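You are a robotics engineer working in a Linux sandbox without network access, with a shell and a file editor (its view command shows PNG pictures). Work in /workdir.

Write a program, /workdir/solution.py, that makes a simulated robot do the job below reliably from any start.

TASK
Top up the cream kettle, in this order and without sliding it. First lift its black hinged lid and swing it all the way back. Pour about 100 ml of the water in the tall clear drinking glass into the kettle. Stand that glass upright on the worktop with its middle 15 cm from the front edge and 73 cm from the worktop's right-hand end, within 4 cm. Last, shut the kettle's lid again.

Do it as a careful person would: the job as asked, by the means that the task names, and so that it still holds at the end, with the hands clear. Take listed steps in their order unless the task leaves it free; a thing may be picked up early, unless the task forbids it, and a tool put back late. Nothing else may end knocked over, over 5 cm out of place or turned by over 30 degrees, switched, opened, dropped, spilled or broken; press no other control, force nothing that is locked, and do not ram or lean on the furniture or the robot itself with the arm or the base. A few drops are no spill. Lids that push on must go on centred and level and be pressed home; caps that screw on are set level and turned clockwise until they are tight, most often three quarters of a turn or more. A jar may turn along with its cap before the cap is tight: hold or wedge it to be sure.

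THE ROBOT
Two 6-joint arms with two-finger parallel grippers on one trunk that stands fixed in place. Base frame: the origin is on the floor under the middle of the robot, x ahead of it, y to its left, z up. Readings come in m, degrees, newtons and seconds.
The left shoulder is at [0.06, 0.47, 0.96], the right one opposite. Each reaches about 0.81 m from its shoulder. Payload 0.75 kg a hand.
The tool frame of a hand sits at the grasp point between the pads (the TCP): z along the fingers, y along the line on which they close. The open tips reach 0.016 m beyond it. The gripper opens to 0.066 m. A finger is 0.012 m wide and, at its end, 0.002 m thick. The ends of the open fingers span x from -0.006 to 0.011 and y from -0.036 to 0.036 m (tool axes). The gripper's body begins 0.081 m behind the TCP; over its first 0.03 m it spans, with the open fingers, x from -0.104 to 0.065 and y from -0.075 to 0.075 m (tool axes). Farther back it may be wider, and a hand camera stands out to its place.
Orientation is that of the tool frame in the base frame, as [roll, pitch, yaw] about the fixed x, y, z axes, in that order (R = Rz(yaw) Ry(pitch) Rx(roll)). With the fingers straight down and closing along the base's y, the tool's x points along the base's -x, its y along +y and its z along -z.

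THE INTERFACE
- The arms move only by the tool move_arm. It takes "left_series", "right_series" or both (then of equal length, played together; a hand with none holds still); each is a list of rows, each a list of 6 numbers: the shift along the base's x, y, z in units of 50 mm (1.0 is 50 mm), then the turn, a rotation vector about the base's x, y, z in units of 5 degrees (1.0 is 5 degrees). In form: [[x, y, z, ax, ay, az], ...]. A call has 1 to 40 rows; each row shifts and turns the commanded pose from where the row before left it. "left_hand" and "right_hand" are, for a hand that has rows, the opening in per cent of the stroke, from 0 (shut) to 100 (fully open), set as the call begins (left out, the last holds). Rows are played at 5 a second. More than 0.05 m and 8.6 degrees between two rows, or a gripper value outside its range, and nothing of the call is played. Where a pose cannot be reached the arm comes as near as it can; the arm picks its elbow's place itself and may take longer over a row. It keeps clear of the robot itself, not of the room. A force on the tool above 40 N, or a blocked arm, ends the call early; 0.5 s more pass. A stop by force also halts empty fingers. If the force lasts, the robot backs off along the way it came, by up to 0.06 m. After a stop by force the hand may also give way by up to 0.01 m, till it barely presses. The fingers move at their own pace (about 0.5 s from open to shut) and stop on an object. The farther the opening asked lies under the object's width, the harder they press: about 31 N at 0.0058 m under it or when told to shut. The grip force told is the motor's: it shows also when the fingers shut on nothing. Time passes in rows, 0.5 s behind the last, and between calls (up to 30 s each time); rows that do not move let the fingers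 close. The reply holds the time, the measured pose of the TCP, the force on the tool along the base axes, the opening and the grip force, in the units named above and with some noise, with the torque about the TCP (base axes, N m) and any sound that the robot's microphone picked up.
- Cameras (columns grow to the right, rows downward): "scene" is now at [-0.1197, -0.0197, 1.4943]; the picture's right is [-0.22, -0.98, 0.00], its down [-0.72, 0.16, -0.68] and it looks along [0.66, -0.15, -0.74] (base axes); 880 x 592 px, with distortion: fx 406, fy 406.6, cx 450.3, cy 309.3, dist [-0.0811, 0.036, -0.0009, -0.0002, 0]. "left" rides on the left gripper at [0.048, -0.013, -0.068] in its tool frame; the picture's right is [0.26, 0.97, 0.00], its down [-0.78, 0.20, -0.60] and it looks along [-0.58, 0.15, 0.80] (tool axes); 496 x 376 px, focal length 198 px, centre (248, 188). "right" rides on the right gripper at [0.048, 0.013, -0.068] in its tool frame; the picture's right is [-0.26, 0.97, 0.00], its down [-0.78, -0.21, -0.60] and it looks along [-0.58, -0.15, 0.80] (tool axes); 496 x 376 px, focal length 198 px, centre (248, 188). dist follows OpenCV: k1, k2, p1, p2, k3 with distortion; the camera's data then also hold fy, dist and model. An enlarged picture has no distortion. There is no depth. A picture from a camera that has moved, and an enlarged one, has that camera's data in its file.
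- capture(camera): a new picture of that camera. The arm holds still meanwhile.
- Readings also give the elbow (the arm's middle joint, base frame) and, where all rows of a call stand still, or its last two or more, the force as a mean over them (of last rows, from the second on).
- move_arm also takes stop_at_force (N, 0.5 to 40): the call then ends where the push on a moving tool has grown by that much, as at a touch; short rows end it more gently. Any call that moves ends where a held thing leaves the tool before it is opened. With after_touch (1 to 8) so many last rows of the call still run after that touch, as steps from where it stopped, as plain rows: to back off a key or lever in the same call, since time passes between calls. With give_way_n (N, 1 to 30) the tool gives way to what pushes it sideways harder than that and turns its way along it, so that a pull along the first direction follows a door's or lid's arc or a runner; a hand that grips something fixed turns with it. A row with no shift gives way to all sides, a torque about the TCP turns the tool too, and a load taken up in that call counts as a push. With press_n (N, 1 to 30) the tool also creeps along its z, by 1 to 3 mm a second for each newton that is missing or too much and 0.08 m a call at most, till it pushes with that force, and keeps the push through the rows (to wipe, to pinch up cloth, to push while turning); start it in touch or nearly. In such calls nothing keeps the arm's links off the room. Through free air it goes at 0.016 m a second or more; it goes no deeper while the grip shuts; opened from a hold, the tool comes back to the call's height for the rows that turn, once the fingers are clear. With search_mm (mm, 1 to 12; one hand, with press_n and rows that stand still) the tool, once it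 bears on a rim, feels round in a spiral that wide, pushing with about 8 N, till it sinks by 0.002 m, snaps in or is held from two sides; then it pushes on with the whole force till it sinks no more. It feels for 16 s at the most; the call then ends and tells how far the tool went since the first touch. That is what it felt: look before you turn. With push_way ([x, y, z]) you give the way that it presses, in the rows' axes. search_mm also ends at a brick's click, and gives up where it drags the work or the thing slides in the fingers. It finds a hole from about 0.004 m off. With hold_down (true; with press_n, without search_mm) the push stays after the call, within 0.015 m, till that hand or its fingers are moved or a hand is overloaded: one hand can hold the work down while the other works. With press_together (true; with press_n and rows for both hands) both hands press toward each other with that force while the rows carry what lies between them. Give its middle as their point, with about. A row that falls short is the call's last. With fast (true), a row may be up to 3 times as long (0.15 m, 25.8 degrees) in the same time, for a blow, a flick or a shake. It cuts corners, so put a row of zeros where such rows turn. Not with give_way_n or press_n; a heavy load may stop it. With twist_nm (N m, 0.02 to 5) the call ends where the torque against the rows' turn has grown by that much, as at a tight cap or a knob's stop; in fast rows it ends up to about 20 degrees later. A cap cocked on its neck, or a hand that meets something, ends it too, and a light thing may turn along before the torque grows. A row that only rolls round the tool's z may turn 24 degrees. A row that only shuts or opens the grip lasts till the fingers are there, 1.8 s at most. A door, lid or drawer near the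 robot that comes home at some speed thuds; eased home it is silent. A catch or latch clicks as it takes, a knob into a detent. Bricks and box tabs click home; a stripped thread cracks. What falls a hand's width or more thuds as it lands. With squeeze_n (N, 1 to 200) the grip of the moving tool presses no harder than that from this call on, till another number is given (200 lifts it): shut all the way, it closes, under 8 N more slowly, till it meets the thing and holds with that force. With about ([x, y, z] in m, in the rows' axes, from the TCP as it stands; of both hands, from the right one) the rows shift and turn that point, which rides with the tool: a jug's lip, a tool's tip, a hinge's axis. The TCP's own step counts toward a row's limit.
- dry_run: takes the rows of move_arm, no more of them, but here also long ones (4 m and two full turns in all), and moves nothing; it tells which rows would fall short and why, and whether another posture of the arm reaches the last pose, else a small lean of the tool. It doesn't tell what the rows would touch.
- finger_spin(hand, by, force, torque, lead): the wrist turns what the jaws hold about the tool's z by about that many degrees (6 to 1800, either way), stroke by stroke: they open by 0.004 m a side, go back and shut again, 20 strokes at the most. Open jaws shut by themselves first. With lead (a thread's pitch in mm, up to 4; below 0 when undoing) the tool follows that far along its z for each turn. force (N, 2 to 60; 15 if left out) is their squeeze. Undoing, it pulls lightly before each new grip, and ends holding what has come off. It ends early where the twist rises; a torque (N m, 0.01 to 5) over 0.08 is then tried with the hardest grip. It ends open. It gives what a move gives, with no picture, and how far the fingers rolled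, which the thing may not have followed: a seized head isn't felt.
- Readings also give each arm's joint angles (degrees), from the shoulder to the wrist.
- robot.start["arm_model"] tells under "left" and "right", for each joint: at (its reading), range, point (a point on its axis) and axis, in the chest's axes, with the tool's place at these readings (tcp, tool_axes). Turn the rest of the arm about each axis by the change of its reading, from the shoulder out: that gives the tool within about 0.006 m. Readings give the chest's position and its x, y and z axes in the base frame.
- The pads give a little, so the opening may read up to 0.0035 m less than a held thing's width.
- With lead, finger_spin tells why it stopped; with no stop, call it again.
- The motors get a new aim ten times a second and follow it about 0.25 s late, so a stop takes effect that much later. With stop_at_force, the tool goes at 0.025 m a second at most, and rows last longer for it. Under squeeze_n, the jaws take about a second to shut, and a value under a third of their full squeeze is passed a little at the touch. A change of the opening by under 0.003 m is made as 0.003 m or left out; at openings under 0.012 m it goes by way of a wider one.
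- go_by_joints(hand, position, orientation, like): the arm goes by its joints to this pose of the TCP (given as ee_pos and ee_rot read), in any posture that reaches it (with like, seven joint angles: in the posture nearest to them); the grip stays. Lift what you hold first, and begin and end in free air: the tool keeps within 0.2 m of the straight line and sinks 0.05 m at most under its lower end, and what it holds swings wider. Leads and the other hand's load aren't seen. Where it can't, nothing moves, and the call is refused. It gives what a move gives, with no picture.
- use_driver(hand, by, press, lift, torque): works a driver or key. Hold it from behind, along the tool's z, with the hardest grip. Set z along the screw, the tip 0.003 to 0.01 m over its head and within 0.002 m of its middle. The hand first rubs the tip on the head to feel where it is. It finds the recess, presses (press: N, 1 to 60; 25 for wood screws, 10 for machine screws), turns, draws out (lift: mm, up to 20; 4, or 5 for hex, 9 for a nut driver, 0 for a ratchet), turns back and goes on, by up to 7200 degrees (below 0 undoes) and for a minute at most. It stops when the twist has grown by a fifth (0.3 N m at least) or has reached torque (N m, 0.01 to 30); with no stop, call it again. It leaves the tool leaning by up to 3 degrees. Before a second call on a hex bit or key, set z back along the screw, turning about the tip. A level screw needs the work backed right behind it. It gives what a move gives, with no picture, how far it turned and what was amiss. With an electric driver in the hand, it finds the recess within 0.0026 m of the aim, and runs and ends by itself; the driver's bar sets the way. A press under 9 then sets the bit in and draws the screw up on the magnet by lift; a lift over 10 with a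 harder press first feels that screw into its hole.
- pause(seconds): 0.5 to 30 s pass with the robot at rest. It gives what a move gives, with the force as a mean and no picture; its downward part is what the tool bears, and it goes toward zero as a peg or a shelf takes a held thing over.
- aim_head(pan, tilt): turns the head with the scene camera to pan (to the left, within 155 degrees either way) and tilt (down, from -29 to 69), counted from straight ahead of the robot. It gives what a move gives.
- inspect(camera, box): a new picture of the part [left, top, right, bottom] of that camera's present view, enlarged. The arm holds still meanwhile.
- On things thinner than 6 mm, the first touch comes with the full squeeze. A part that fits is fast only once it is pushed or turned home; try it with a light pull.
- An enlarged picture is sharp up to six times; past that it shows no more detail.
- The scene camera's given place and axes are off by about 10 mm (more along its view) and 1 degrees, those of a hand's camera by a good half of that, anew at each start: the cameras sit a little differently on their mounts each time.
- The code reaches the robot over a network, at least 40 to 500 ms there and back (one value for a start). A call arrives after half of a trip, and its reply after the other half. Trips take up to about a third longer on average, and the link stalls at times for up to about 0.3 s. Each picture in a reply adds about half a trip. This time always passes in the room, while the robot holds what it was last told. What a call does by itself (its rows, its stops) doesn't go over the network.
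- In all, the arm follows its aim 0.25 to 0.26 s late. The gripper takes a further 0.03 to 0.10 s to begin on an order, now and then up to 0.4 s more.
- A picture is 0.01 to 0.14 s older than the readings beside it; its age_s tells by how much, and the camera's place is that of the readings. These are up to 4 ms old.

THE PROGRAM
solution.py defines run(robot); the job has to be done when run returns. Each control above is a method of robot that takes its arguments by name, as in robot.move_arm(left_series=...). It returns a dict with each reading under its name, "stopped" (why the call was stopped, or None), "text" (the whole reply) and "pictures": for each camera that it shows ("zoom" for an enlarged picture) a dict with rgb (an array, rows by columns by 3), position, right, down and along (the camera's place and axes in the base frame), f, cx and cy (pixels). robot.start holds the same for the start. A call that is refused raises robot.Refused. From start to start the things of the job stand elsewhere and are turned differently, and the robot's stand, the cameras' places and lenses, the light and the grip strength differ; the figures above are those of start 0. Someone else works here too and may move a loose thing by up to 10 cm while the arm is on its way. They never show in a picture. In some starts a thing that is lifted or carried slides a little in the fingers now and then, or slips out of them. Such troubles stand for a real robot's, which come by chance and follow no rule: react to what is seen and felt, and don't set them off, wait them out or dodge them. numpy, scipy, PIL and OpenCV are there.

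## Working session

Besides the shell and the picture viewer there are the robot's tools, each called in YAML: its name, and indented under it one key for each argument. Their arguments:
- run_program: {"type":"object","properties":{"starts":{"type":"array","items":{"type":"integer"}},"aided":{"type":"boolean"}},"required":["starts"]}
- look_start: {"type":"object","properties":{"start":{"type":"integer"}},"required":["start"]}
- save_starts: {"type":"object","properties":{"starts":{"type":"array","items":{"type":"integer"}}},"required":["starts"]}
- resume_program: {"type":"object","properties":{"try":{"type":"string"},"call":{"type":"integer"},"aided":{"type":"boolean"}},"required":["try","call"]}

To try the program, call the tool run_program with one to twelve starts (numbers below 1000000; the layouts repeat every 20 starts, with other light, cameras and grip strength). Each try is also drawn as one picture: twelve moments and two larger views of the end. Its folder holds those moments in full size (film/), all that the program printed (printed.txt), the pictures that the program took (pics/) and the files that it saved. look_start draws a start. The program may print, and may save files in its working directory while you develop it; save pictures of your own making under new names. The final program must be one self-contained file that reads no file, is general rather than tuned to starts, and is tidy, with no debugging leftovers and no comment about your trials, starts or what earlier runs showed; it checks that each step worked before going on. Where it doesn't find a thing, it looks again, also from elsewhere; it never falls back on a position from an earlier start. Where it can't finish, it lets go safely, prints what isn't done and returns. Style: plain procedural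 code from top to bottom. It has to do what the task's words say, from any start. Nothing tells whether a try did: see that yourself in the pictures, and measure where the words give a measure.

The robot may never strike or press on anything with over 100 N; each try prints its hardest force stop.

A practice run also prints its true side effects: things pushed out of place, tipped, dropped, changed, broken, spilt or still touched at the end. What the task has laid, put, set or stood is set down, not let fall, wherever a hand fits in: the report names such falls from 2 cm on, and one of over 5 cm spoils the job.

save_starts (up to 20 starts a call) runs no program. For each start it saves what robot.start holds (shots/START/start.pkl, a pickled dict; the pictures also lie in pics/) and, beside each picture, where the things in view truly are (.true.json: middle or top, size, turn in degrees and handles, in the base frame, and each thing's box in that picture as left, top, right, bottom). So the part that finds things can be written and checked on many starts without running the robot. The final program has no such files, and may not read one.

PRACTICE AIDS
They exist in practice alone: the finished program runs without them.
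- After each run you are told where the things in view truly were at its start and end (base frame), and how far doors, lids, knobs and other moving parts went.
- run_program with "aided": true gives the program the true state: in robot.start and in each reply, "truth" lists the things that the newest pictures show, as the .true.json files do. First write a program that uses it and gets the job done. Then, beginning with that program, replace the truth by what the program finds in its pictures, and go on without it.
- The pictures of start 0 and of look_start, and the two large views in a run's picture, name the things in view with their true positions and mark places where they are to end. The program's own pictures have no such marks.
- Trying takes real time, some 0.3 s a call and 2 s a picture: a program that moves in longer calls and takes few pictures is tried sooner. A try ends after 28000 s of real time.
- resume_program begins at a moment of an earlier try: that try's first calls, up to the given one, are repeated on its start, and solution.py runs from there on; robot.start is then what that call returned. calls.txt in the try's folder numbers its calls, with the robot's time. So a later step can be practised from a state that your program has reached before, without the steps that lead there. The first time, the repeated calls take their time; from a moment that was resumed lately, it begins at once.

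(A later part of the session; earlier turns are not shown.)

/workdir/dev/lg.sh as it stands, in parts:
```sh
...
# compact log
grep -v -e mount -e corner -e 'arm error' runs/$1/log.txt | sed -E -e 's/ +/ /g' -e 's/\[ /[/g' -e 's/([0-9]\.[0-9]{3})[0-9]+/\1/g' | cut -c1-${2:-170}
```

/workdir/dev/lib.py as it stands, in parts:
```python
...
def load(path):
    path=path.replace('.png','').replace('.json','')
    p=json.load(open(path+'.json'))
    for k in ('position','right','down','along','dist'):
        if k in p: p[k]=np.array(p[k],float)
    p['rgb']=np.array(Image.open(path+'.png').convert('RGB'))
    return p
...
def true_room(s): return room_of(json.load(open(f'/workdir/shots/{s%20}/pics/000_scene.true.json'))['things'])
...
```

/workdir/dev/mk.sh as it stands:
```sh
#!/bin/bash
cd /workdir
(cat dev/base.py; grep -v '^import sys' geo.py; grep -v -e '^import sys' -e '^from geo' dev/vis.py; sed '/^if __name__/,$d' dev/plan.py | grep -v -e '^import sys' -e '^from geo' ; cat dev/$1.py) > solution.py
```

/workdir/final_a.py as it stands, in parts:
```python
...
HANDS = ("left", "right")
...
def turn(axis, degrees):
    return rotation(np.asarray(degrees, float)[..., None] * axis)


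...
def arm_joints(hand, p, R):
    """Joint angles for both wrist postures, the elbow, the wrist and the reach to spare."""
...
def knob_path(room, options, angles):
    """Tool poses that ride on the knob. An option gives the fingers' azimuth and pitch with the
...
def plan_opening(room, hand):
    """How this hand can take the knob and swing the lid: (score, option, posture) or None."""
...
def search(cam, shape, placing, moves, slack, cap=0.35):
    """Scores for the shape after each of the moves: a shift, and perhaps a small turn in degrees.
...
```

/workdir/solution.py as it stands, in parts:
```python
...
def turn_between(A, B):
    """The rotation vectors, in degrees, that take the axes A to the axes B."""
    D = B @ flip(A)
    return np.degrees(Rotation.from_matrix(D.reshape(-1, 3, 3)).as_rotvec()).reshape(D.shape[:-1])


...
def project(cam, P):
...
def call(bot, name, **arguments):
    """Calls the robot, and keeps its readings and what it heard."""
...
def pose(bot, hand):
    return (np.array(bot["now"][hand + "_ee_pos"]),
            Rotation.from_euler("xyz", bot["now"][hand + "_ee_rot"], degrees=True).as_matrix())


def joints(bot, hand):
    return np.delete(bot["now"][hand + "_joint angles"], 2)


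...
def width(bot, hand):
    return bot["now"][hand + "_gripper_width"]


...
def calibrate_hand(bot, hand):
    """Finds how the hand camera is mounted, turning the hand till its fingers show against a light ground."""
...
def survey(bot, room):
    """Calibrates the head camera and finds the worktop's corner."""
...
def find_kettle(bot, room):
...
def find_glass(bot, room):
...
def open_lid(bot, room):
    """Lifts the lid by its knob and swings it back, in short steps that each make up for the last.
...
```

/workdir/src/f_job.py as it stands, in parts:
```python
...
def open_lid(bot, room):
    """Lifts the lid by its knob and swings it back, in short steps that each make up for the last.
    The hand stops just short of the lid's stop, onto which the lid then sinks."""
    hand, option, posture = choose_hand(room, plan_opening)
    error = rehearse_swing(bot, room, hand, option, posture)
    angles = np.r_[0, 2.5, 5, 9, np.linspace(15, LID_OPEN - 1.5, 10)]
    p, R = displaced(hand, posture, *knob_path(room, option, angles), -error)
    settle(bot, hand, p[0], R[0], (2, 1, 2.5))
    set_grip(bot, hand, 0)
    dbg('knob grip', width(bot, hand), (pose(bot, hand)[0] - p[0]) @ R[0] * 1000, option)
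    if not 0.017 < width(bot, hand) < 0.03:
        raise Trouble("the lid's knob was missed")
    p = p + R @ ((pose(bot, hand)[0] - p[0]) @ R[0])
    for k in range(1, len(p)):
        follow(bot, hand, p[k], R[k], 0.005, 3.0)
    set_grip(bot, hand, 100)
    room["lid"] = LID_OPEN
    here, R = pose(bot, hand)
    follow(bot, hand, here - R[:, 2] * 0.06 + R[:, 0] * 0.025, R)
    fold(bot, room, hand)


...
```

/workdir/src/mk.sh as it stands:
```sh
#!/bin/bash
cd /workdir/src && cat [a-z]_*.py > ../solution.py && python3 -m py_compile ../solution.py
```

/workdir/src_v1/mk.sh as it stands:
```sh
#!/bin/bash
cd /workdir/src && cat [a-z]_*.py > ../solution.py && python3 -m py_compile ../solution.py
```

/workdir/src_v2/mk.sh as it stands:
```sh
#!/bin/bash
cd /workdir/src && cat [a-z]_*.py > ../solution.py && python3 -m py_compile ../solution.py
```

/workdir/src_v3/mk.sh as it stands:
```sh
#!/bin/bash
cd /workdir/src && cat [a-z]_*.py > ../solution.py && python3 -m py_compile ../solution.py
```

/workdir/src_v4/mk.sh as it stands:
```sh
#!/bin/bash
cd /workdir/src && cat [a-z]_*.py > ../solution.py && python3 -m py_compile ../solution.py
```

View /workdir/runs/028_start123/film.png

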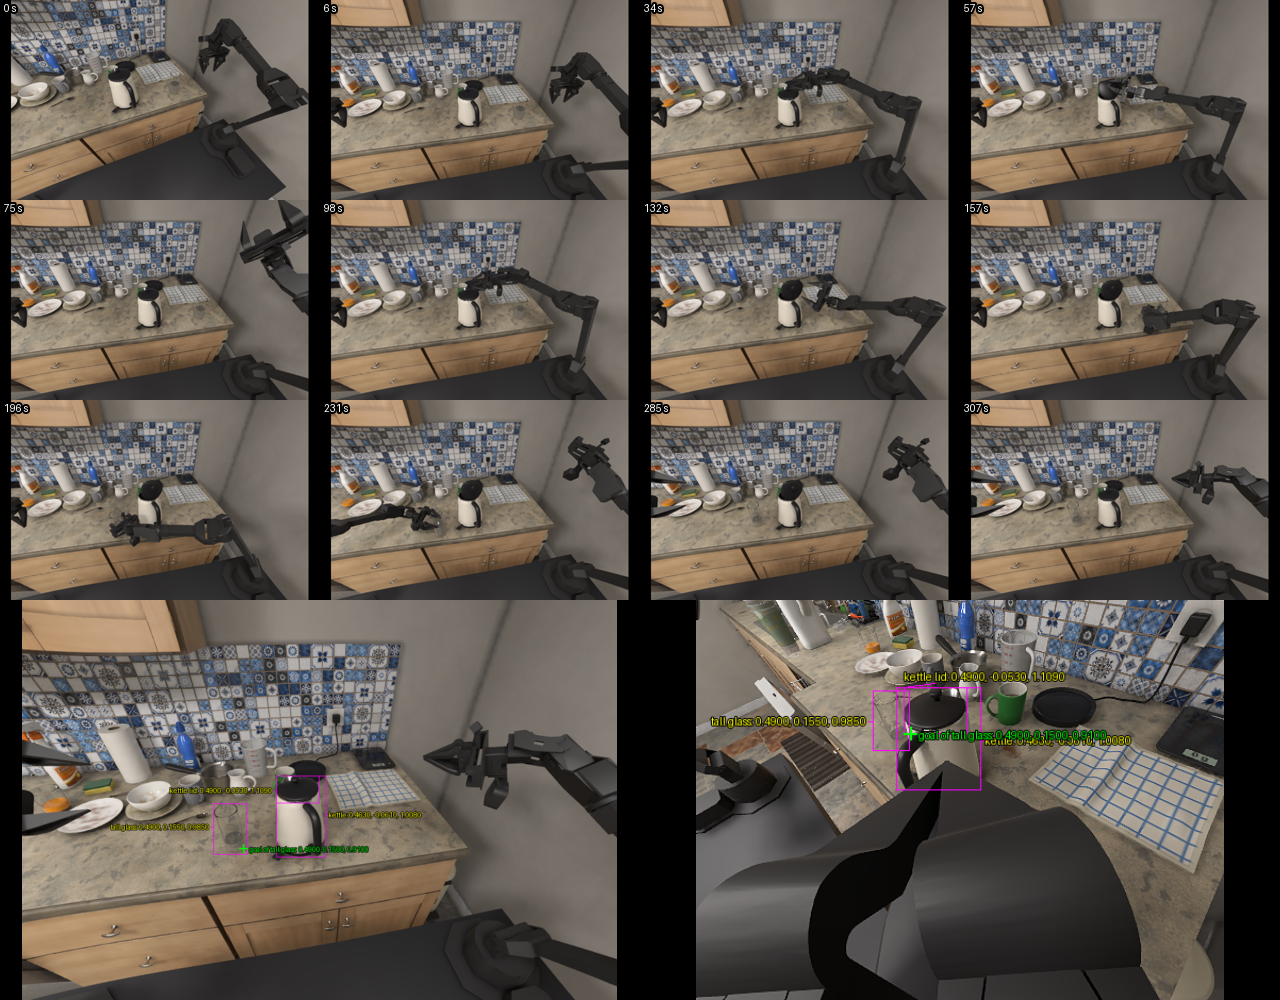

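```bash
cd /workdir; sed -n 1,24p runs/023_start103/moves.txt | cut -c1-200; cat dev/x_lid.py; cat > dev/l9.py <<'EOF'
exec(open('/workdir/dev/lib.py').read())
for s in range(20):
    room=true_room(s); out=[]
    for hand in HANDS:
        b=plan_opening(room,hand)
        if b:
            p,R=knob_path(room,b[1],np.linspace(0,82,8)); q,_,_,sp=arm_joints(hand,p,R)
            hinge=(b[1][0]-room['yaw']+90)%180-90
            out.append(f"{hand} {b[0]:.1f} az-yaw {(b[1][0]-room['yaw']+180)%360-180:.0f} pitch {b[1][1]:.0f} tip {b[1][2]} spare {sp.min()*1000:.0f}")
    print(s,round(room['yaw']),' | '.join(out))
EOF
python3 dev/l9.py
```

```text
[13] right d 346 err [-3.7  0.3 -5.6] q [28.  7. 97.] dq [ 22.9  46.4 -14.5   0.4   0.1   0.2] qerr [ 0.29 -0.34  1.47  1.    0.06 -1.32] F 16 spare 156
[15] right d 18 err [ 0.4 -1.1  1.6] q [30.  8. 90.] dq [  2.    0.9  -6.8 -15.   -5.9  27.5] qerr [-0.12 -0.12 -0.04  0.05  0.   -0.17] F 18 spare 138
[17] right d 23 err [-1.2  0.4 -0.8] q [28. 13. 79.] dq [ -2.1   5.7 -11.3 -19.8   7.8  30.9] qerr [ 0.18 -0.3   0.69  0.48 -0.5  -0.31] F 20 spare 102
[19] right d 21 err [-1.  -1.   2.3] q [27. 19. 68.] dq [ -1.3   6.  -11.4 -12.9   9.3  24.2] qerr [-0.13 -0.21  0.02  0.26  0.3  -0.38] F 23 spare 73
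[21] right d 56 err [0.6 1.  0.8] q [30. 25. 66.] dq [ 3.5  5.9 -1.5  1.5 -5.  -2.5] qerr [ 0.07  0.33 -0.85 -0.67  0.34  0.82] F 23 spare 69
[23] right d 4 err [ 0.7  0.1 -2.8] q [30. 25. 67.] dq [ 0.  -0.7  1.4  2.1 -1.1 -3.8] qerr [-0.13  0.41 -0.17  0.26  0.39  1.12] F 27 spare 70
[24] right d 7 err [ 0.1 -0.1 -1. ] q [30. 24. 68.] dq [ 0.3 -1.3  1.7  1.6 -1.7 -4.8] qerr [-0.05  0.1   0.02  0.1   0.14 -0.12] F 27 spare 74
[25] right d 7 err [-0.1  0.2 -0.9] q [31. 22. 71.] dq [ 0.3 -1.4  2.3  3.2 -2.1 -6.1] qerr [ 0.06 -0.03  0.18 -0.03 -0.19 -0.34] F 25 spare 80
[26] right d 10 err [ 0.3  0.5 -1.2] q [31. 21. 74.] dq [ 0.3 -1.8  3.2  5.7 -2.3 -9.7] qerr [-0.05  0.27 -0.2   0.09  0.3  -0.63] F 25 spare 89
[27] right d 12 err [ 0.5  0.5 -1.6] q [31. 19. 78.] dq [  0.4  -2.2   4.2   7.9  -2.4 -12.6] qerr [ 0.03  0.17 -0.11 -0.27 -0.03 -0.07] F 24 spare 101
[28] right d 13 err [ 1.   0.5 -2.1] q [32. 17. 82.] dq [  0.3  -1.9   3.9   9.   -0.8 -14. ] qerr [-0.07  0.34 -0.24 -0.2   0.21  0.31] F 20 spare 112
[29] right d 13 err [ 0.6  0.4 -1.9] q [32. 16. 85.] dq [  0.4  -1.7   3.8   9.1   0.3 -14.5] qerr [-0.02  0.2  -0.11 -0.36  0.    0.25] F 19 spare 123
[30] right d 13 err [ 1.3  1.2 -1.7] q [33. 15. 88.] dq [  0.3  -1.3   3.4   8.6   1.8 -13.9] qerr [ 0.05  0.32 -0.32 -0.31 -0.18  0.34] F 20 spare 133
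[31] right d 13 err [ 1.6  0.4 -2.1] q [33. 14. 91.] dq [  0.2  -1.1   3.3   7.4   3.2 -12.9] qerr [-0.1   0.37 -0.25 -0.27  0.09  0.44] F 21 spare 143
[32] right d 13 err [ 2.   0.5 -1.9] q [33. 14. 94.] dq [  0.3  -0.8   2.9   6.    3.8 -11.8] qerr [-0.17  0.34 -0.48 -0.84 -0.18  0.83] F 23 spare 152
[33] right d 13 err [ 1.  -0.4 -2.2] q [33. 13. 97.] dq [  0.4  -0.4   2.7   5.2   4.8 -11. ] qerr [-0.16  0.08  0.02 -0.5  -0.12  0.01] F 24 spare 160
[34] right d 12 err [-3.2  0.9  0.2] q [33. 13. 98.] dq [ 0.3  0.2  1.8  3.6  5.2 -9.2] qerr [ 0.02 -0.29 -0.05 -1.25 -0.05  0.2 ] F 5 spare 167
[35] right d 8 err [-0.8  0.8  0.8] q [ 33.  14. 100.] dq [ 0.   0.9  1.5  3.2  5.4 -8.6] qerr [ 0.03 -0.05 -0.23 -0.44 -0.11  0.67] F 3 spare 172
[37] right d 65 err [-3.1 -0.6 13.2] q [ 29.   5. 114.] dq [-4.6 -7.7 14.6 -1.3  7.7 -2.6] qerr [ 0.18 -1.17 -0.72  0.08 -0.45  0.73] F 18 spare 229
[38] right d 390 err [ 7.7 -3.4 10.1] q [  3. -38. 107.] dq [-24.1 -45.2  -3.6  -0.    0.1  -0. ] qerr [-1.58  2.32 -3.19  0.31  1.06  1.4 ] F 9 spare 211
[45] right d 314 err [-4.7 -1.7 -4.1] q [-27. -15. 128.] dq [-30.6  24.2  16.9  -0.   -0.5   0.5] qerr [-0.76 -0.23  0.87 -0.4   0.69 -0.12] F 13 spare 283
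[47] right d 90 err [ 0.7 -0.5  1.1] q [-16.  -6. 134.] dq [ 10.2   9.9   6.7  11.1 -11.3 -14.6] qerr [ 0.11 -0.36  0.13  0.34 -0.59 -0.15] F 7 spare 317
[49] right d 3 err [-0.1  0.4 -0.3] q [-16.  -5. 134.] dq [-0.3  0.4 -0.9 -0.6  0.9  0.8] qerr [ 0.08 -0.02  0.01 -0.08 -0.08  0.1 ] F 12 spare 314
[51] right d 45 err [-0.6 -0.7  0.6] q [ -8.  -1. 130.] dq [ 8.3  3.9 -3.6  5.6 -6.4 -0.2] qerr [-0.24 -0.03 -0.08 -0.37  0.39  0.27] F 13 spare 297

def run(robot):
    bot = {"robot": robot, "now": robot.start, "heard": [], "head": np.zeros(6), "grip": None, "play": {hand: np.zeros(6) for hand in HANDS}}
    room = survey(bot); bot["mount"] = {hand: calibrate_hand(bot, hand) for hand in HANDS}
    find_kettle(bot, room); find_glass(bot, room)
    dice = np.random.default_rng(int(abs(room['yaw']) * 1000))
    for i in dice.permutation(len(VARIANTS)):
        V = VARIANTS[i]
        try:
            k0, y0 = room['kettle'], room['yaw']
            for what in ('open', 'shut'):
                if what == 'open': open_lid(bot, room, V)
                elif room['lid']: shut_lid(bot, room)
                find_kettle(bot, room)
                dbg('RESULT', i, what, 'lid', room['lid'], 'moved', ((room['kettle'] - k0) @ turn(Z, y0) * 1000).round(1)[:2], room['yaw'] - y0)
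        except Trouble as t:
            dbg('TROUBLE', i, t, pic=(head_picture(bot), None, None))
            try: recover(bot, room); find_kettle(bot, room)
            except Trouble as t: dbg('TROUBLE2', t); return
VARIANTS = [dict(end=81, squeeze=8), dict(end=81, squeeze=16), dict(end=80, squeeze=200)]
0 68 left 13.3 az-yaw -98 pitch 13 tip 0.008 spare 51
1 -70 right 21.1 az-yaw 66 pitch 16 tip 0.002 spare 59
2 -24 right 24.2 az-yaw 116 pitch 20 tip 0.002 spare 67
3 -165 left 13.7 az-yaw 125 pitch 20 tip 0.002 spare 50 | right 24.2 az-yaw -118 pitch 20 tip 0.002 spare 74
4 27 left 24.2 az-yaw -112 pitch 20 tip 0.002 spare 120
5 -107 right 24.2 az-yaw 120 pitch 20 tip 0.002 spare 97
6 21 left -4.3 az-yaw -100 pitch 13 tip 0.008 spare 24
7 92 left 24.2 az-yaw -123 pitch 20 tip 0.002 spare 60 | right 6.1 az-yaw -107 pitch 16 tip 0.002 spare 67
8 20 left 15.5 az-yaw -101 pitch 13 tip 0.008 spare 50
9 19 left 23.0 az-yaw -105 pitch 16 tip 0.002 spare 59 | right -4.9 az-yaw 101 pitch 13 tip 0.008 spare 60
10 133 left 23.6 az-yaw 125 pitch 20 tip 0.002 spare 55 | right 24.2 az-yaw -126 pitch 20 tip 0.002 spare 102
11 -104 left 18.2 az-yaw 97 pitch 13 tip 0.008 spare 54 | right 20.6 az-yaw 125 pitch 20 tip 0.002 spare 48
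12 79 left 4.0 az-yaw -114 pitch 13 tip 0.008 spare 40
13 -156 left 23.1 az-yaw 67 pitch 20 tip 0.002 spare 81 | right 2.7 az-yaw -109 pitch 16 tip 0.002 spare 27
14 96 left 20.0 az-yaw -126 pitch 16 tip 0.002 spare 56 | right -10.3 az-yaw -101 pitch 13 tip 0.008 spare 17
15 104 left 16.3 az-yaw -128 pitch 16 tip 0.008 spare 49
16 -142 left 24.2 az-yaw 115 pitch 20 tip 0.002 spare 53
17 135 right 24.2 az-yaw -122 pitch 20 tip 0.002 spare 80
18 68 left 21.8 az-yaw -77 pitch 16 tip 0.002 spare 60
19 -95 right 24.2 az-yaw 109 pitch 20 tip 0.002 spare 90
```

```bash
cd /workdir; cat > dev/l10.py <<'EOF'
exec(open('/workdir/dev/lib.py').read())
import re
rows=[]
for lg in sorted(glob.glob('runs/02[0-7]*/log.txt')):
    s=int(re.search(r'start(\d+)',lg).group(1)); K=[];g=None;looks=[]
    for l in open(lg):
        m=re.search(r'd\d+ kettle \[([^\]]*)\]',l)
        if m: K.append([float(v) for v in m.group(1).split()])
        if 'knob grip' in l and g is None: g=re.sub(r'\s+',' ',l.split('knob grip')[1].strip())
    K=np.array(K)
    if g and K[-1,6]==0 and (K[:,6]>70).any():
        d=np.r_[K[-1,:2]-K[0,:2],0]@turn(Z,K[0,3])*1000
        mv=open(lg.replace('log','moves')).read().split('\n')
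        rows.append((s%20,s,f'{d[0]:5.1f} {d[1]:5.1f} yaw {K[-1,3]-K[0,3]:5.1f}  grip {g}'))
for r in sorted(rows): print(*r)
EOF
python3 dev/l10.py
```

```text
0 80   2.6  -1.9 yaw   0.7  grip 0.023 [0.4884 1.2561 0.8135] [-30.0345 13. 0.008 ]
0 100   0.2  -0.9 yaw  -0.6  grip 0.023 [ 1.425 -0.0848 0.1557] [-30.0157 13. 0.008 ]
1 81  -0.5   1.9 yaw  -0.1  grip 0.02 [-1.4734 0.2916 1.0401] [-4.1811 16. 0.002 ]
1 101  -0.3   1.6 yaw   0.0  grip 0.021 [-0.049 -0.5507 0.3385] [-4.158 16. 0.002]
2 82  -1.3   1.2 yaw  -1.1  grip 0.021 [-2.5244 0.7097 1.9692] [95.687 20. 0.002]
2 102  -0.2   0.8 yaw  -0.9  grip 0.022 [ 3.4719 0.5887 -0.1394] [91.6414 20. 0.002 ]
3 103   5.5  -3.1 yaw   0.8  grip 0.021 [1.909 1.47 1.5972] [77.182 20. 0.002]
4 84   0.4  -0.2 yaw   0.9  grip 0.022 [ 1.1079 -0.5546 -0.8353] [-81.0968 20. 0.002 ]
4 104   0.4  -0.9 yaw   0.6  grip 0.022 [1.8954 0.1016 0.1246] [-81.1509 20. 0.002 ]
4 104   0.4  -1.4 yaw  -0.3  grip 0.022 [ 1.2425 -0.2583 -1.0605] [-97.1644 20. 0.002 ]
5 85   0.0  -1.1 yaw  -1.1  grip 0.022 [ 1.4995 -0.1455 0.3226] [12.9407 20. 0.002 ]
5 105  -1.6   1.7 yaw  -1.6  grip 0.021 [1.6363 1.0571 1.7559] [13.1097 20. 0.002 ]
6 106   0.0  -0.4 yaw  -0.0  grip 0.023 [0.7529 0.714 0.96 ] [-78.3809 13. 0.008 ]
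7 87  13.6 -10.3 yaw   5.9  grip 0.021 [0.0653 1.5144 0.0882] [-30.7734 20. 0.002 ]
7 107   3.9  -0.8 yaw   3.5  grip 0.022 [ 0.6432 -0.4303 0.7649] [-30.7376 20. 0.002 ]
8 88   0.6  -0.6 yaw   0.3  grip 0.023 [-0.4831 1.7176 -0.6673] [-81.0664 13. 0.008 ]
8 108   2.6  -1.2 yaw   1.5  grip 0.023 [1.1407 1.9042 0.9926] [-81.0397 13. 0.008 ]
9 89  -0.1  -0.7 yaw   0.4  grip 0.02 [-1.1288 -0.0203 0.7304] [-85.8779 16. 0.002 ]
10 90  -0.6  -2.6 yaw   0.3  grip 0.022 [ 2.488 0.8532 -1.0452] [ 7.075 20. 0.002]
10 110  -2.9  -1.1 yaw  -1.2  grip 0.021 [-0.0949 0.9903 2.1569] [ 7.1244 20. 0.002 ]
11 91  -0.3  -0.3 yaw  -0.7  grip 0.022 [ 0.473 -0.025 -0.1604] [20.3966 20. 0.002 ]
11 111  -1.5   1.2 yaw  -1.7  grip 0.02 [0.2725 0.2513 0.5592] [20.4238 16. 0.002 ]
12 92   1.7  -1.6 yaw   1.4  grip 0.021 [-0.712 -0.6843 0.321 ] [-38.5397 16. 0.002 ]
12 112   0.9  -2.2 yaw   1.6  grip 0.023 [ 1.8082 1.2127 -0.0967] [-34.6612 16. 0.008 ]
13 93   0.6  -0.9 yaw  -0.2  grip 0.021 [-0.5546 -0.8703 0.0328] [-88.9698 20. 0.002 ]
13 113   0.6  -0.6 yaw  -0.2  grip 0.023 [-1.197 -1.7564 -2.3035] [-89.0254 20. 0.002 ]
13 113   2.0   0.3 yaw  -2.1  grip 0.022 [-1.8707 -1.6541 -0.8626] [-89.0385 20. 0.002 ]
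14 94   0.3  -1.5 yaw   2.2  grip 0.02 [0.7831 1.0535 0.2107] [-29.7028 16. 0.002 ]
14 114   2.4  -1.2 yaw   2.8  grip 0.021 [-0.1838 0.6751 0.0105] [-29.7164 16. 0.002 ]
15 95  -0.6  -1.8 yaw   1.8  grip 0.023 [ 0.3812 0.1442 -0.3511] [-19.9568 16. 0.008 ]
15 115  -0.3  -1.1 yaw   0.3  grip 0.023 [ 0.2678 1.002 -0.9574] [-20.0233 16. 0.008 ]
16 96   0.4   0.1 yaw  -0.0  grip 0.02 [ 1.1227 -2.3781 1.1703] [-26.5091 20. 0.002 ]
16 116  -0.4   1.7 yaw  -1.3  grip 0.02 [-0.0727 -1.729 0.9622] [-26.5513 20. 0.002 ]
17 97  -0.9  -1.1 yaw   0.8  grip 0.021 [-0.8955 1.1476 -0.0176] [12.4653 20. 0.002 ]
17 97  -1.9  -0.6 yaw   1.3  grip 0.02 [-3.6013 1.034 1.3116] [12.4877 20. 0.002 ]
17 117  -0.6  -1.1 yaw  -0.2  grip 0.022 [-1.1922 1.7602 1.0748] [12.6362 20. 0.002 ]
18 98   1.4   0.9 yaw   0.4  grip 0.021 [-0.0138 1.4802 -0.8475] [-8.535 16. 0.002]
19 99   1.4   1.0 yaw  -0.1  grip 0.021 [ 0.9583 -0.0629 -0.004 ] [14.0979 20. 0.002 ]
19 99  -0.4   0.5 yaw  -0.9  grip 0.02 [1.3311 0.8311 0.549 ] [14.0894 20. 0.002 ]
```

```bash
cd /workdir; python3 -c "
import json;T=json.load(open('shots/3/pics/000_scene.true.json'))['things'];print([t for t in T if 'kettle' in t['name']])"; cat > dev/x_lid2.py <<'EOF'


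def true_state(bot):
    T = call(bot, "inspect", camera="scene", box=bot["box"])["truth"]
    T = T["things"] if isinstance(T, dict) else T
    k = [t for t in T if t["name"] == "kettle"][0]; l = [t for t in T if t["name"] == "kettle lid"]
    return np.array(k["centre"]), k["yaw"], (l[0] if l else None)

_follow, _set_grip = follow, set_grip
def follow(bot, hand, p, R, speed=0.03, rate=6.0):
    _follow(bot, hand, p, R, speed, rate)
    if speed == 0.005: report(bot, hand, (pose(bot, hand)[0] - p) * 1000, turn_between(R, pose(bot, hand)[1]))
def set_grip(bot, hand, opening):
    _set_grip(bot, hand, opening)
    if 'k0' in bot: report(bot, hand, np.zeros(3), np.zeros(3))
def report(bot, hand, err, rot):
    c, yaw, l = true_state(bot); K = turn(Z, bot['k0'][1])
    dbg('TRUE', ((c - bot['k0'][0]) @ K * 1000).round(1), yaw - bot['k0'][1], 'lid', l and [l[k] for k in l if k in ('value', 'angle', 'turned_to', 'q', 'position', 'at')], 'err', (err @ K).round(1), (rot @ K).round(1), 'F', (np.array(bot['now'][hand + '_ft_force']) @ K).round(), 'w', width(bot, hand), joints(bot, hand).round())

def run(robot):
    bot = {"robot": robot, "now": robot.start, "heard": "", "head": np.zeros(6), "grip": None,
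           "play": {hand: np.zeros(6) for hand in HANDS}}
    room = {"lid": 0.0, "glass": None, "pours": 0, "troubles": 0}
    survey(bot, room); bot["mount"] = {hand: calibrate_hand(bot, hand) for hand in HANDS}
    find_kettle(bot, room); find_glass(bot, room)
    m = project(bot['view'], room['kettle'] + Z * .15); bot['box'] = [int(v) for v in np.r_[m - [90, 70], m + [90, 70]]]
    bot['k0'] = true_state(bot); dbg('lid truth', bot['k0'])
    try: open_lid(bot, room)
    except Trouble as t: print(t)
    raise SystemError('dev stop')
EOF
bash src/mk.sh; cat dev/x_lid2.py >> solution.py
```

```text
[{'name': 'kettle lid', 'centre': [0.498, -0.052, 1.109], 'handles': [[0.513, -0.048, 1.132]], 'moves': 'turns', 'axis': [0.26, -0.97, 0.0], 'pivot': [0.442, -0.067, 1.109], 'now': -0.0, 'shut_open': [0.0, 82.0], 'box': [317, 253, 392, 299]}, {'name': 'kettle', 'centre': [0.471, -0.059, 1.008], 'size': [0.219, 0.156, 0.196], 'yaw': -165.0, 'tilt': 0, 'foot_top_z': [0.91, 1.106], 'handles': [[0.38, -0.083, 1.023]], 'box': [317, 253, 413, 396]}]
```

run_program:
  starts: [103,123,87,43]
  aided: true

```text
start 103: the program crashed; ended at 84 s after 57 calls; force stops 0; side effects: none; picture: runs/029_start103/film.png
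truly, at the start (base frame, m): kettle lid middle [0.498, -0.052, 1.109], turned to -0.0 degrees (shut 0.0, open 82.0); tall glass middle [0.461, -0.372, 0.985], turned -24.0 degrees; kettle middle [0.471, -0.059, 1.008], turned -165.0 degrees; deep worktop top [0.72, 0.12, 0.91], turned -90.0 degrees
truly, at the end (base frame, m): kettle lid middle [0.448, -0.063, 1.166], turned to 82.0 degrees (shut 0.0, open 82.0); tall glass middle [0.461, -0.372, 0.985], turned -24.0 degrees; kettle middle [0.469, -0.057, 1.008], turned -165.0 degrees; deep worktop top [0.72, 0.12, 0.91], turned -90.0 degrees
truly, parts that move: kettle lid turns from 0 (shut) to 82 (open) degrees: -0 at the start, -0 to 82 on the way, 82 at the end; kettle switch turns from 0 (shut) to 14 (open) degrees: -0 at the start, -0 to -0 on the way, 0 at the end; tea drawer slides from 0 (shut) to 400 (open) mm: 0 at the start, 0 to 0 on the way, 0 at the end
Traceback (most recent call last):
  File "solution.py", line 1649, in run
    raise SystemError('dev stop')
SystemError: dev stop

start 123: the program crashed; ended at 77 s after 56 calls; force stops 0; side effects: none; picture: runs/029_start123/film.png
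truly, at the start (base frame, m): kettle lid middle [0.498, -0.052, 1.109], turned to -0.0 degrees (shut 0.0, open 82.0); tall glass middle [0.461, -0.372, 0.985], turned -24.0 degrees; kettle middle [0.471, -0.059, 1.008], turned -165.0 degrees; deep worktop top [0.72, 0.12, 0.91], turned -90.0 degrees
truly, at the end (base frame, m): kettle lid middle [0.446, -0.065, 1.166], turned to 81.9 degrees (shut 0.0, open 82.0); tall glass middle [0.461, -0.372, 0.985], turned -24.0 degrees; kettle middle [0.467, -0.058, 1.008], turned -163.0 degrees; deep worktop top [0.72, 0.12, 0.91], turned -90.0 degrees
truly, parts that move: kettle lid turns from 0 (shut) to 82 (open) degrees: -0 at the start, -0 to 81.9 on the way, 81.9 at the end; kettle switch turns from 0 (shut) to 14 (open) degrees: -0 at the start, -0 to -0 on the way, 0 at the end; tea drawer slides from 0 (shut) to 400 (open) mm: 0 at the start, 0 to 0 on the way, 0 at the end
Traceback (most recent call last):
  File "solution.py", line 1649, in run
    raise SystemError('dev stop')
SystemError: dev stop

start 87: the program crashed; ended at 75 s after 58 calls; force stops 0; side effects: none; picture: runs/029_start87/film.png
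truly, at the start (base frame, m): kettle lid middle [0.325, -0.091, 1.109], turned to -0.0 degrees (shut 0.0, open 82.0); tall glass middle [0.369, -0.283, 0.985], turned 127.0 degrees; kettle middle [0.325, -0.063, 1.008], turned 92.0 degrees; deep worktop top [0.62, 0.12, 0.91], turned -90.0 degrees; dirty teaspoon middle [0.55, 0.34, 0.917], turned -78.0 degrees; dirty cereal bowl middle [0.652, 0.482, 0.95], turned -90.0 degrees; dirty side plate middle [0.655, 0.485, 0.92], turned -50.0 degrees; dish towel middle [0.645, -0.372, 0.914], its own corners [[0.511, -0.21, 0.913], [0.521, -0.544, 0.913], [0.779, -0.533, 0.913], [0.767, -0.199, 0.914]], 99% lying open; cutlery drawer middle [0.443, 0.534, 0.748], slid to 0.0 (shut 0.0, open 0.4); dirty mug middle [0.665, 0.325, 0.957], turned -140.0 degrees
truly, at the end (base frame, m): kettle lid middle [0.322, -0.039, 1.166], turned to 82.0 degrees (shut 0.0, open 82.0); tall glass middle [0.369, -0.283, 0.985], turned 127.0 degrees; kettle middle [0.324, -0.06, 1.008], turned 94.0 degrees; deep worktop top [0.62, 0.12, 0.91], turned -90.0 degrees; dish towel middle [0.645, -0.372, 0.914], its own corners [[0.511, -0.21, 0.913], [0.521, -0.544, 0.913], [0.779, -0.533, 0.913], [0.767, -0.199, 0.914]], 99% lying open
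truly, parts that move: kettle lid turns from 0 (shut) to 82 (open) degrees: -0 at the start, -0 to 82 on the way, 82 at the end; cutlery drawer slides from 0 (shut) to 400 (open) mm: 0 at the start, 0 to 0 on the way, 0 at the end; kettle switch turns from 0 (shut) to 14 (open) degrees: -0 at the start, -0 to -0 on the way, 0 at the end; tea drawer slides from 0 (shut) to 400 (open) mm: 0 at the start, 0 to 0 on the way, 0 at the end
Traceback (most recent call last):
  File "solution.py", line 1649, in run
    raise SystemError('dev stop')
SystemError: dev stop

start 43: the program crashed; ended at 77 s after 56 calls; force stops 0; side effects: none; picture: runs/029_start43/film.png
truly, at the start (base frame, m): kettle lid middle [0.498, -0.052, 1.109], turned to -0.0 degrees (shut 0.0, open 82.0); tall glass middle [0.461, -0.372, 0.985], turned -24.0 degrees; kettle middle [0.471, -0.059, 1.008], turned -165.0 degrees; deep worktop top [0.72, 0.12, 0.91], turned -90.0 degrees
truly, at the end (base frame, m): kettle lid middle [0.481, -0.052, 1.109], turned to -0.0 degrees (shut 0.0, open 82.0); tall glass middle [0.461, -0.372, 0.985], turned -24.0 degrees; kettle middle [0.454, -0.059, 1.008], turned -165.0 degrees; deep worktop top [0.72, 0.12, 0.91], turned -90.0 degrees
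truly, parts that move: kettle lid turns from 0 (shut) to 82 (open) degrees: -0 at the start, -0 to 82 on the way, -0 at the end; kettle switch turns from 0 (shut) to 14 (open) degrees: -0 at the start, -0 to -0 on the way, 0 at the end; tea drawer slides from 0 (shut) to 400 (open) mm: 0 at the start, 0 to 0 on the way, 0 at the end
Traceback (most recent call last):
  File "solution.py", line 1649, in run
    raise SystemError('dev stop')
SystemError: dev stop
```

```bash
cd /workdir; cp final_a.py solution.py; for s in 43 103 123 87; do echo == $s; grep -E "TRUE|knob|arm error" runs/029_start$s/log.txt | sed -E -e 's/ +/ /g' -e 's/\[ /[/g' -e "s/lid \[\] //" | cut -c1-220; cat runs/029_start$s/printed.txt | head -2; done
```

```text
== 43
[13] TRUE [0. 0. 0.] 0.0 err [0. 0. 0.] [0. 0. 0.] F [0. -0. -2.] w 0.066 [0. -19. 91. -0. 109. 0.]
[17] d04 knob look right 45.0 0.8 [-0.0131 0.0094 0.0035] [0.974 0.4674 0.0019] [28.2 6.7 97.2 109.9 46. 27.3]
[19] d05 knob look right 30.0 0.84 [-0.0101 0.0075 0.0024] [0.1572 1.2049 3.115 ] [29.5 7.8 89.9 93.3 42. 56.9]
[21] d06 knob look right 15.0 0.766 [-0.0087 0.0057 -0.0006] [-0.6548 1.8394 3.253 ] [27.8 12.9 79.5 75.2 48.5 86.1]
[23] d07 knob look right 0.0 0.789 [-0.0078 0.0033 -0.0022] [-1.1903 2.1175 2.5798] [26.5 19. 67.7 62.1 58.2 110.2]
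[23] arm error [-0.2208 0.2028 0.0298 1.4103 -2.5736 -1.2131 -0.0013 -0.0031 -0.0018 -0.4727 -0.8266 -0.2934] [([0.1, 0.5, -0.6]), ([-0.5, 0. , 0.3]), ([0.1, -0.1, 0.1]), ([0.3, -0.3, 0.1])]
[26] TRUE [1. -0.3 0. ] 0.0 err [0. 0. 0.] [0. 0. 0.] F [17. 6. 0.] w 0.023 [30. 24. 67. 64. 52. 107.]
[26] knob grip 0.023 [0.9233 1.5065 -0.3268] [77.2134 20. 0.002 ]
[28] TRUE [0. 0. 0.] 0.0 err [-0.9 0.2 -2.6] [-0.4 -1.4 -0.3] F [-22. -6. 5.] w 0.023 [30. 24. 67. 66. 52. 105.]
[30] TRUE [0. 0. 0.] 0.0 err [-0.7 0. -1.4] [-0.1 -0.2 0.4] F [-21. -2. 6.] w 0.023 [30. 24. 69. 68. 51. 100.]
[32] TRUE [0. 0. 0.] 0.0 err [-0. 0.1 -0.4] [0.6 0.7 0.2] F [-22. -3. 6.] w 0.023 [30. 22. 71. 70. 48. 93.]
[34] TRUE [0. 0. 0.] 0.0 err [-0.3 -0.1 -1.5] [0.1 0.2 0.1] F [-20. -2. 5.] w 0.023 [30. 20. 75. 76. 46. 83.]
[36] TRUE [0. 0. 0.] 0.0 err [-0.8 -0.2 -2.4] [0.1 -0.3 -0. ] F [-20. -2. 3.] w 0.023 [31. 18. 79. 84. 44. 71.]
[38] TRUE [-0.3 -1. 0. ] 0.0 err [-1.5 -0.8 -2.4] [0.2 -0.3 0.2] F [-19. -2. -1.] w 0.023 [31. 17. 82. 92. 44. 58.]
[40] TRUE [-1.2 -0.7 0. ] 1.0 err [-1.1 -0.4 -2.7] [0.3 -0.3 0.2] F [-20. -4. -0.] w 0.023 [32. 16. 86. 101. 44. 44.]
[42] TRUE [-1.2 -0.7 0. ] 1.0 err [-1.3 -1.1 -2.1] [0.4 0.2 0.2] F [-20. -5. -3.] w 0.023 [32. 14. 89. 109. 46. 30.]
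[44] TRUE [-0.3 -1. 0. ] 1.0 err [-1.3 -0.4 -2.8] [0.4 -0.4 -0.1] F [-18. -5. -5.] w 0.023 [32. 14. 92. 116. 48. 18.]
[46] TRUE [-1.2 -0.7 0. ] 1.0 err [-1.6 -0.9 -2.9] [0.7 -0.2 0.5] F [-20. -6. -7.] w 0.023 [32. 14. 94. 121. 53. 7.]
[48] TRUE [-0.5 -1.9 0. ] 1.0 err [-1.1 -1.1 -3.3] [0.3 -0.5 0.2] F [-20. -5. -8.] w 0.023 [33. 13. 97. 126. 57. -4.]
[50] TRUE [3.3 -3. 3. ] 1.0 err [0.8 -1. -0.3] [0.3 -0.1 0.3] F [-10. -3. -6.] w 0.023 [33. 13. 99. 129. 62. -13.]
[52] TRUE [12.3 -4.3 6. ] 0.0 err [3.2 -1.2 3.7] [-0.4 -0.7 1. ] F [-3. 1. -3.] w 0.023 [33. 14. 100. 131. 68. -20.]
[54] TRUE [16.4 -4.4 0. ] 0.0 err [0. 0. 0.] [0. 0. 0.] F [2. 1. -4.] w 0.066 [33. 14. 100. 132. 68. -21.]
Traceback (most recent call last):
== 103
[13] TRUE [0. 0. 0.] 0.0 err [0. 0. 0.] [0. 0. 0.] F [-1. -1. 2.] w 0.066 [0. -19. 91. 0. 109. 0.]
[17] d04 knob look right 45.0 0.8 [-0.0121 0.0108 0.0047] [0.34 0.8468 0.2176] [28.2 6.8 97. 109.5 46. 27.9]
[19] d05 knob look right 30.0 0.786 [-0.0098 0.009 0.0015] [-0.0569 1.0253 2.4206] [29.5 8.2 88.4 91.2 42.1 59.2]
[21] d06 knob look right 15.0 0.766 [-0.0089 0.007 -0.0012] [-0.8656 1.5568 2.3364] [28. 12.9 79.2 74. 48. 87.1]
[23] d07 knob look right 0.0 0.794 [-0.0072 0.0049 -0.0025] [-1.461 1.9968 2.1746] [26.9 18.8 67.9 61.5 57. 110.8]
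[23] arm error [-0.0991 0.0056 0.1378 1.6579 -2.5468 -1.1351 0.0001 -0.0053 -0.0033 -0.4752 -0.8553 0.2062] [([-0.3, 0. , 0.2]), ([-0.1, 0.3, 0.1]), ([-0. , -0.1, -0.3]), ([0.5, -0.1, 0.1])]
[27] TRUE [1. -0.3 0. ] 0.0 err [0. 0. 0.] [0. 0. 0.] F [-13. -1. 1.] w 0.021 [30. 25. 67. 64. 52. 107.]
[27] knob grip 0.021 [-0.6839 0.4322 1.1336] [77.2095 20. 0.002 ]
[29] TRUE [1. -0.3 0. ] 0.0 err [-1.3 0.3 -1.4] [-0.2 -0.8 -0.3] F [-26. -5. 6.] w 0.021 [30. 24. 68. 65. 51. 105.]
[31] TRUE [1. -0.3 0. ] 0.0 err [-0.9 0.3 -0.9] [-0.3 -0.3 -0.1] F [-27. -5. 7.] w 0.021 [30. 23. 69. 67. 49. 100.]
[33] TRUE [1. -0.3 0. ] 0.0 err [-0.5 0.1 -0.3] [0.2 0.1 0.2] F [-26. -4. 5.] w 0.021 [31. 22. 71. 70. 48. 94.]
[35] TRUE [1.2 0.7 0. ] 0.0 err [-0. 0.3 -0. ] [0.1 0.4 0. ] F [-23. -5. 4.] w 0.021 [31. 20. 75. 76. 45. 83.]
[37] TRUE [1. -0.3 0. ] 0.0 err [-0.9 0.3 -1.4] [0.2 -0.5 0.2] F [-21. -2. 2.] w 0.021 [31. 19. 78. 83. 43. 72.]
[39] TRUE [1. -0.3 0. ] 0.0 err [-0.3 0.4 -0.8] [0.3 -0. 0.1] F [-17. -2. 2.] w 0.021 [32. 17. 82. 92. 42. 57.]
[41] TRUE [0.7 -1.2 0. ] 0.0 err [-0.5 -1.5 -0.3] [0.4 0.3 0.1] F [-16. -4. 1.] w 0.021 [32. 16. 86. 101. 43. 43.]
[43] TRUE [0.7 -1.2 0. ] 0.0 err [-1.1 -0.3 -1.2] [-0.2 -0.3 -0.1] F [-20. -4. 1.] w 0.021 [32. 15. 89. 110. 45. 29.]
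[45] TRUE [-0.3 -1. 0. ] 0.0 err [-0.8 -0.4 -1. ] [0.1 0.1 0.1] F [-19. -3. 0.] w 0.021 [33. 14. 92. 117. 48. 16.]
[47] TRUE [-0.3 -1. 0. ] 0.0 err [-0.1 -0.8 -1. ] [0.5 0.3 0.3] F [-20. -6. -2.] w 0.02 [33. 14. 94. 122. 52. 5.]
[49] TRUE [-0.3 -1. 0. ] 0.0 err [0.1 -0.5 -1.3] [0.7 -0. -0.2] F [-14. -3. -4.] w 0.02 [33. 13. 96. 126. 56. -5.]
[51] TRUE [0.4 -2.2 0. ] 0.0 err [0.3 -0.7 -1.6] [0.4 -0.3 0.6] F [-3. 1. 1.] w 0.02 [33. 14. 98. 129. 61. -13.]
[53] TRUE [1.4 -2.4 0. ] 0.0 err [0.3 -2. -1.9] [0.2 -0.3 0.5] F [-3. 1. -0.] w 0.02 [34. 15. 100. 131. 66. -22.]
[55] TRUE [1.4 -2.4 0. ] 0.0 err [0. 0. 0.] [0. 0. 0.] F [-0. 0. 0.] w 0.066 [34. 15. 100. 132. 67. -22.]
Traceback (most recent call last):
== 123
[13] TRUE [0. 0. 0.] 0.0 err [0. 0. 0.] [0. 0. 0.] F [-1. -1. -0.] w 0.066 [0. -19. 91. 0. 109. 0.]
[17] d04 knob look right 45.0 0.86 [-0.0111 0.0099 0.0059] [1.3423 0.1415 0.0022] [30. 6.1 99.7 117.4 44. 22.2]
[19] d05 knob look right 30.0 0.778 [-0.0078 0.0086 0.0036] [0.6604 0.6376 3.0043] [31.3 6.6 92.8 99.6 37.6 52.1]
[21] d06 knob look right 15.0 0.734 [-0.0077 0.0065 -0.0001] [-0.2523 1.3737 2.6723] [29.3 11.4 82. 76.2 43.3 86.3]
[23] d07 knob look right 0.0 0.756 [-0.0066 0.0044 -0.0021] [-0.9197 1.8118 2.1684] [27.9 16.6 71.6 61.1 52.2 111.3]
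[23] arm error [-0.0725 0.0461 0.239 1.4499 -2.5975 -1.2715 -0.0011 -0.0042 -0.0019 -0.6323 -0.56 -0.0723] [([-0.3, 0.2, -0.1]), ([0.1, 0.2, -0. ]), ([-0.1, -0.3, 0. ]), ([0.2, -0.1, 0.1])]
[26] TRUE [1. -0.3 0. ] 0.0 err [0. 0. 0.] [0. 0. 0.] F [13. 5. 1.] w 0.021 [31. 23. 70. 63. 47. 109.]
[26] knob grip 0.021 [0.6095 1.0103 0.27 ] [73.3761 20. 0.002 ]
[28] TRUE [1. -0.3 0. ] 0.0 err [-0.7 0.1 -2.7] [-0.6 -1.1 -0.5] F [-26. -7. 5.] w 0.021 [31. 22. 71. 66. 46. 106.]
[30] TRUE [1. -0.3 0. ] 0.0 err [-0.5 0. -1.3] [0.2 -0.1 0.2] F [-24. -6. 5.] w 0.021 [31. 22. 72. 68. 45. 101.]
[32] TRUE [1. -0.3 0. ] 0.0 err [-0.4 -0.4 -1.1] [0.3 0.2 0.1] F [-20. -4. 4.] w 0.021 [32. 20. 74. 72. 43. 94.]
[34] TRUE [0. 0. 0.] 1.0 err [-1.7 -0.7 -2.3] [0.5 -0.2 0. ] F [-21. -3. 2.] w 0.021 [32. 19. 77. 78. 40. 83.]
[36] TRUE [0. 0. 0.] 1.0 err [-1.4 -0.6 -1.6] [0.4 0.4 0.1] F [-15. -6. -1.] w 0.021 [32. 17. 81. 89. 39. 67.]
[38] TRUE [0. 0. 0.] 1.0 err [-0.2 -0.2 -1. ] [0.3 0.3 0.1] F [-24. -8. 1.] w 0.021 [33. 16. 85. 99. 39. 52.]
[40] TRUE [1. -0.3 0. ] 2.0 err [-0.3 -0.7 -1.5] [0.1 -0.3 0.3] F [-22. -8. -1.] w 0.021 [33. 15. 88. 109. 41. 38.]
[42] TRUE [0. 0. 0.] 2.0 err [-0.9 -0.3 -1.8] [-0.2 -0.6 0.4] F [-20. -6. -2.] w 0.021 [33. 14. 91. 117. 44. 24.]
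[44] TRUE [0. 0. 0.] 2.0 err [-0.8 -0.7 -1.5] [0.3 -0.5 0.4] F [-18. -6. -4.] w 0.021 [34. 14. 94. 124. 48. 12.]
[46] TRUE [-0.3 -1. 0. ] 2.0 err [-0.2 -1.3 -1.2] [0.7 -0.3 0.2] F [-17. -6. -5.] w 0.021 [34. 13. 96. 128. 52. 1.]
[48] TRUE [-0.3 -1. 0. ] 2.0 err [1.3 -0.6 -1.1] [0.6 0.5 0. ] F [-4. -1. -1.] w 0.021 [34. 14. 98. 133. 58. -9.]
[50] TRUE [-0.3 -1. 1. ] 1.0 err [-0.4 -0.5 -0.9] [0.2 -0.2 0.1] F [-3. -1. -1.] w 0.021 [34. 14. 100. 135. 63. -17.]
[52] TRUE [1.7 -1.5 2. ] 2.0 err [0.2 -0.4 0.2] [-0.2 -0.2 0.6] F [-3. -2. -1.] w 0.021 [34. 16. 100. 136. 70. -24.]
[54] TRUE [3.6 -2. 0. ] 2.0 err [0. 0. 0.] [0. 0. 0.] F [1. 0. -3.] w 0.066 [34. 16. 100. 137. 71. -24.]
Traceback (most recent call last):
== 87
[13] TRUE [0. 0. 0.] 0.0 err [0. 0. 0.] [0. 0. 0.] F [1. 2. -2.] w 0.066 [-0. -19. 91. 0. 109. -0.]
[17] d04 knob look left 45.0 0.78 [-0.0321 -0.018 0.0073] [2.5778 -3.38 -0.0015] [81. 11.6 92.7 -112.1 50.1 -28.2]
[19] d05 knob look left 30.0 0.774 [-0.0278 -0.0177 0.0113] [1.7743 -3.871 -0.4158] [84.9 15. 81.3 -94.2 48.8 -61.8]
[21] d06 knob look left 15.0 0.793 [-0.0224 -0.0141 0.0128] [1.1406 -4.0977 -3.8725] [84.6 18.9 71.1 -78.5 51.4 -88. ]
[23] d07 knob look left 0.0 0.824 [-0.0192 -0.013 0.0137] [0.4975 -4.429 -3.4601] [84.3 24.4 59.5 -66.3 57.7 -111.7]
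[23] arm error [-0.483 -0.1342 0.4973 3.8951 2.5545 2.7957 0.0164 0.0046 0.0011 0.6626 -1.2305 -0.3752] [([-0.8, 0. , 0. ]), ([-0.2, 0.1, 0.6]), ([0.3, 0. , -0.1]), ([0.4, -0.1, -0.4])]
[28] TRUE [1. -0. 0.] 0.0 err [0. 0. 0.] [0. 0. 0.] F [6. 2. 1.] w 0.021 [80. 28. 61. -67. 50. -109.]
[28] knob grip 0.021 [1.0311 0.21 -0.1899] [-30.7757 20. 0.002 ]
[30] TRUE [1. -0. 0.] 0.0 err [-1.9 -0.3 -3.7] [-0.6 -1.2 -0.4] F [-27. -4. 7.] w 0.02 [80. 28. 62. -69. 48. -107.]
[32] TRUE [1. -0. 0.] 1.0 err [-0.9 -0.9 -2.5] [-0.1 -0.4 0.2] F [-29. -4. 6.] w 0.02 [80. 27. 64. -71. 47. -102.]
[34] TRUE [1. -0. 0.] 1.0 err [-0.2 -0.8 -1.2] [0.3 0.3 0.1] F [-28. -4. 4.] w 0.02 [80. 25. 67. -75. 45. -95.]
[36] TRUE [2. -0.1 0. ] 1.0 err [0.2 -1.8 -0.9] [0.6 0.2 0.7] F [-28. -5. 4.] w 0.02 [80. 24. 70. -81. 44. -85.]
[38] TRUE [2. -0.1 0. ] 1.0 err [0.2 -0.4 -0.9] [0.4 0.3 0.1] F [-26. -4. 1.] w 0.02 [80. 21. 75. -90. 41. -71.]
[40] TRUE [2. -0.1 0. ] 1.0 err [-0.7 -1.2 -1.4] [-0. 0.1 0.1] F [-24. -5. 1.] w 0.02 [80. 20. 79. -99. 42. -57.]
[42] TRUE [2. -0.1 0. ] 2.0 err [-0.1 -0.7 -1. ] [0.2 -0.5 0.2] F [-24. -6. 1.] w 0.02 [80. 19. 82. -106. 43. -45.]
[44] TRUE [2. -0.1 0. ] 2.0 err [0.1 -1. -0.6] [0.1 0.3 0.2] F [-24. -5. -1.] w 0.02 [79. 18. 86. -115. 46. -31.]
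[46] TRUE [3. 0.9 0. ] 2.0 err [0.2 -0.4 -0.4] [0.2 -0.4 0.5] F [-21. -6. -1.] w 0.02 [80. 18. 88. -120. 49. -21.]
[48] TRUE [3. 0.9 0. ] 2.0 err [0.8 -0.2 -0.3] [0.1 -0. 0.2] F [-11. -2. 0.] w 0.02 [79. 18. 91. -126. 54. -10.]
[50] TRUE [3. 0.9 0. ] 2.0 err [0.6 0.3 -0. ] [0.2 -0.2 0.1] F [4. -1. 0.] w 0.02 [80. 18. 92. -130. 59. -1.]
[52] TRUE [3. 0.9 0. ] 2.0 err [-0.5 0.7 0.5] [-0.2 -0.2 0.3] F [0. -0. 0.] w 0.02 [80. 19. 93. -132. 65. 7.]
[54] TRUE [3. 0.9 0. ] 2.0 err [-0.3 0.7 0.2] [-0. -0.2 0.4] F [-3. -1. 2.] w 0.02 [80. 20. 94. -134. 70. 15.]
[56] TRUE [3. 0.9 0. ] 2.0 err [0. 0. 0.] [0. 0. 0.] F [2. -1. -1.] w 0.066 [80. 20. 94. -135. 70. 15.]
Traceback (most recent call last):
```

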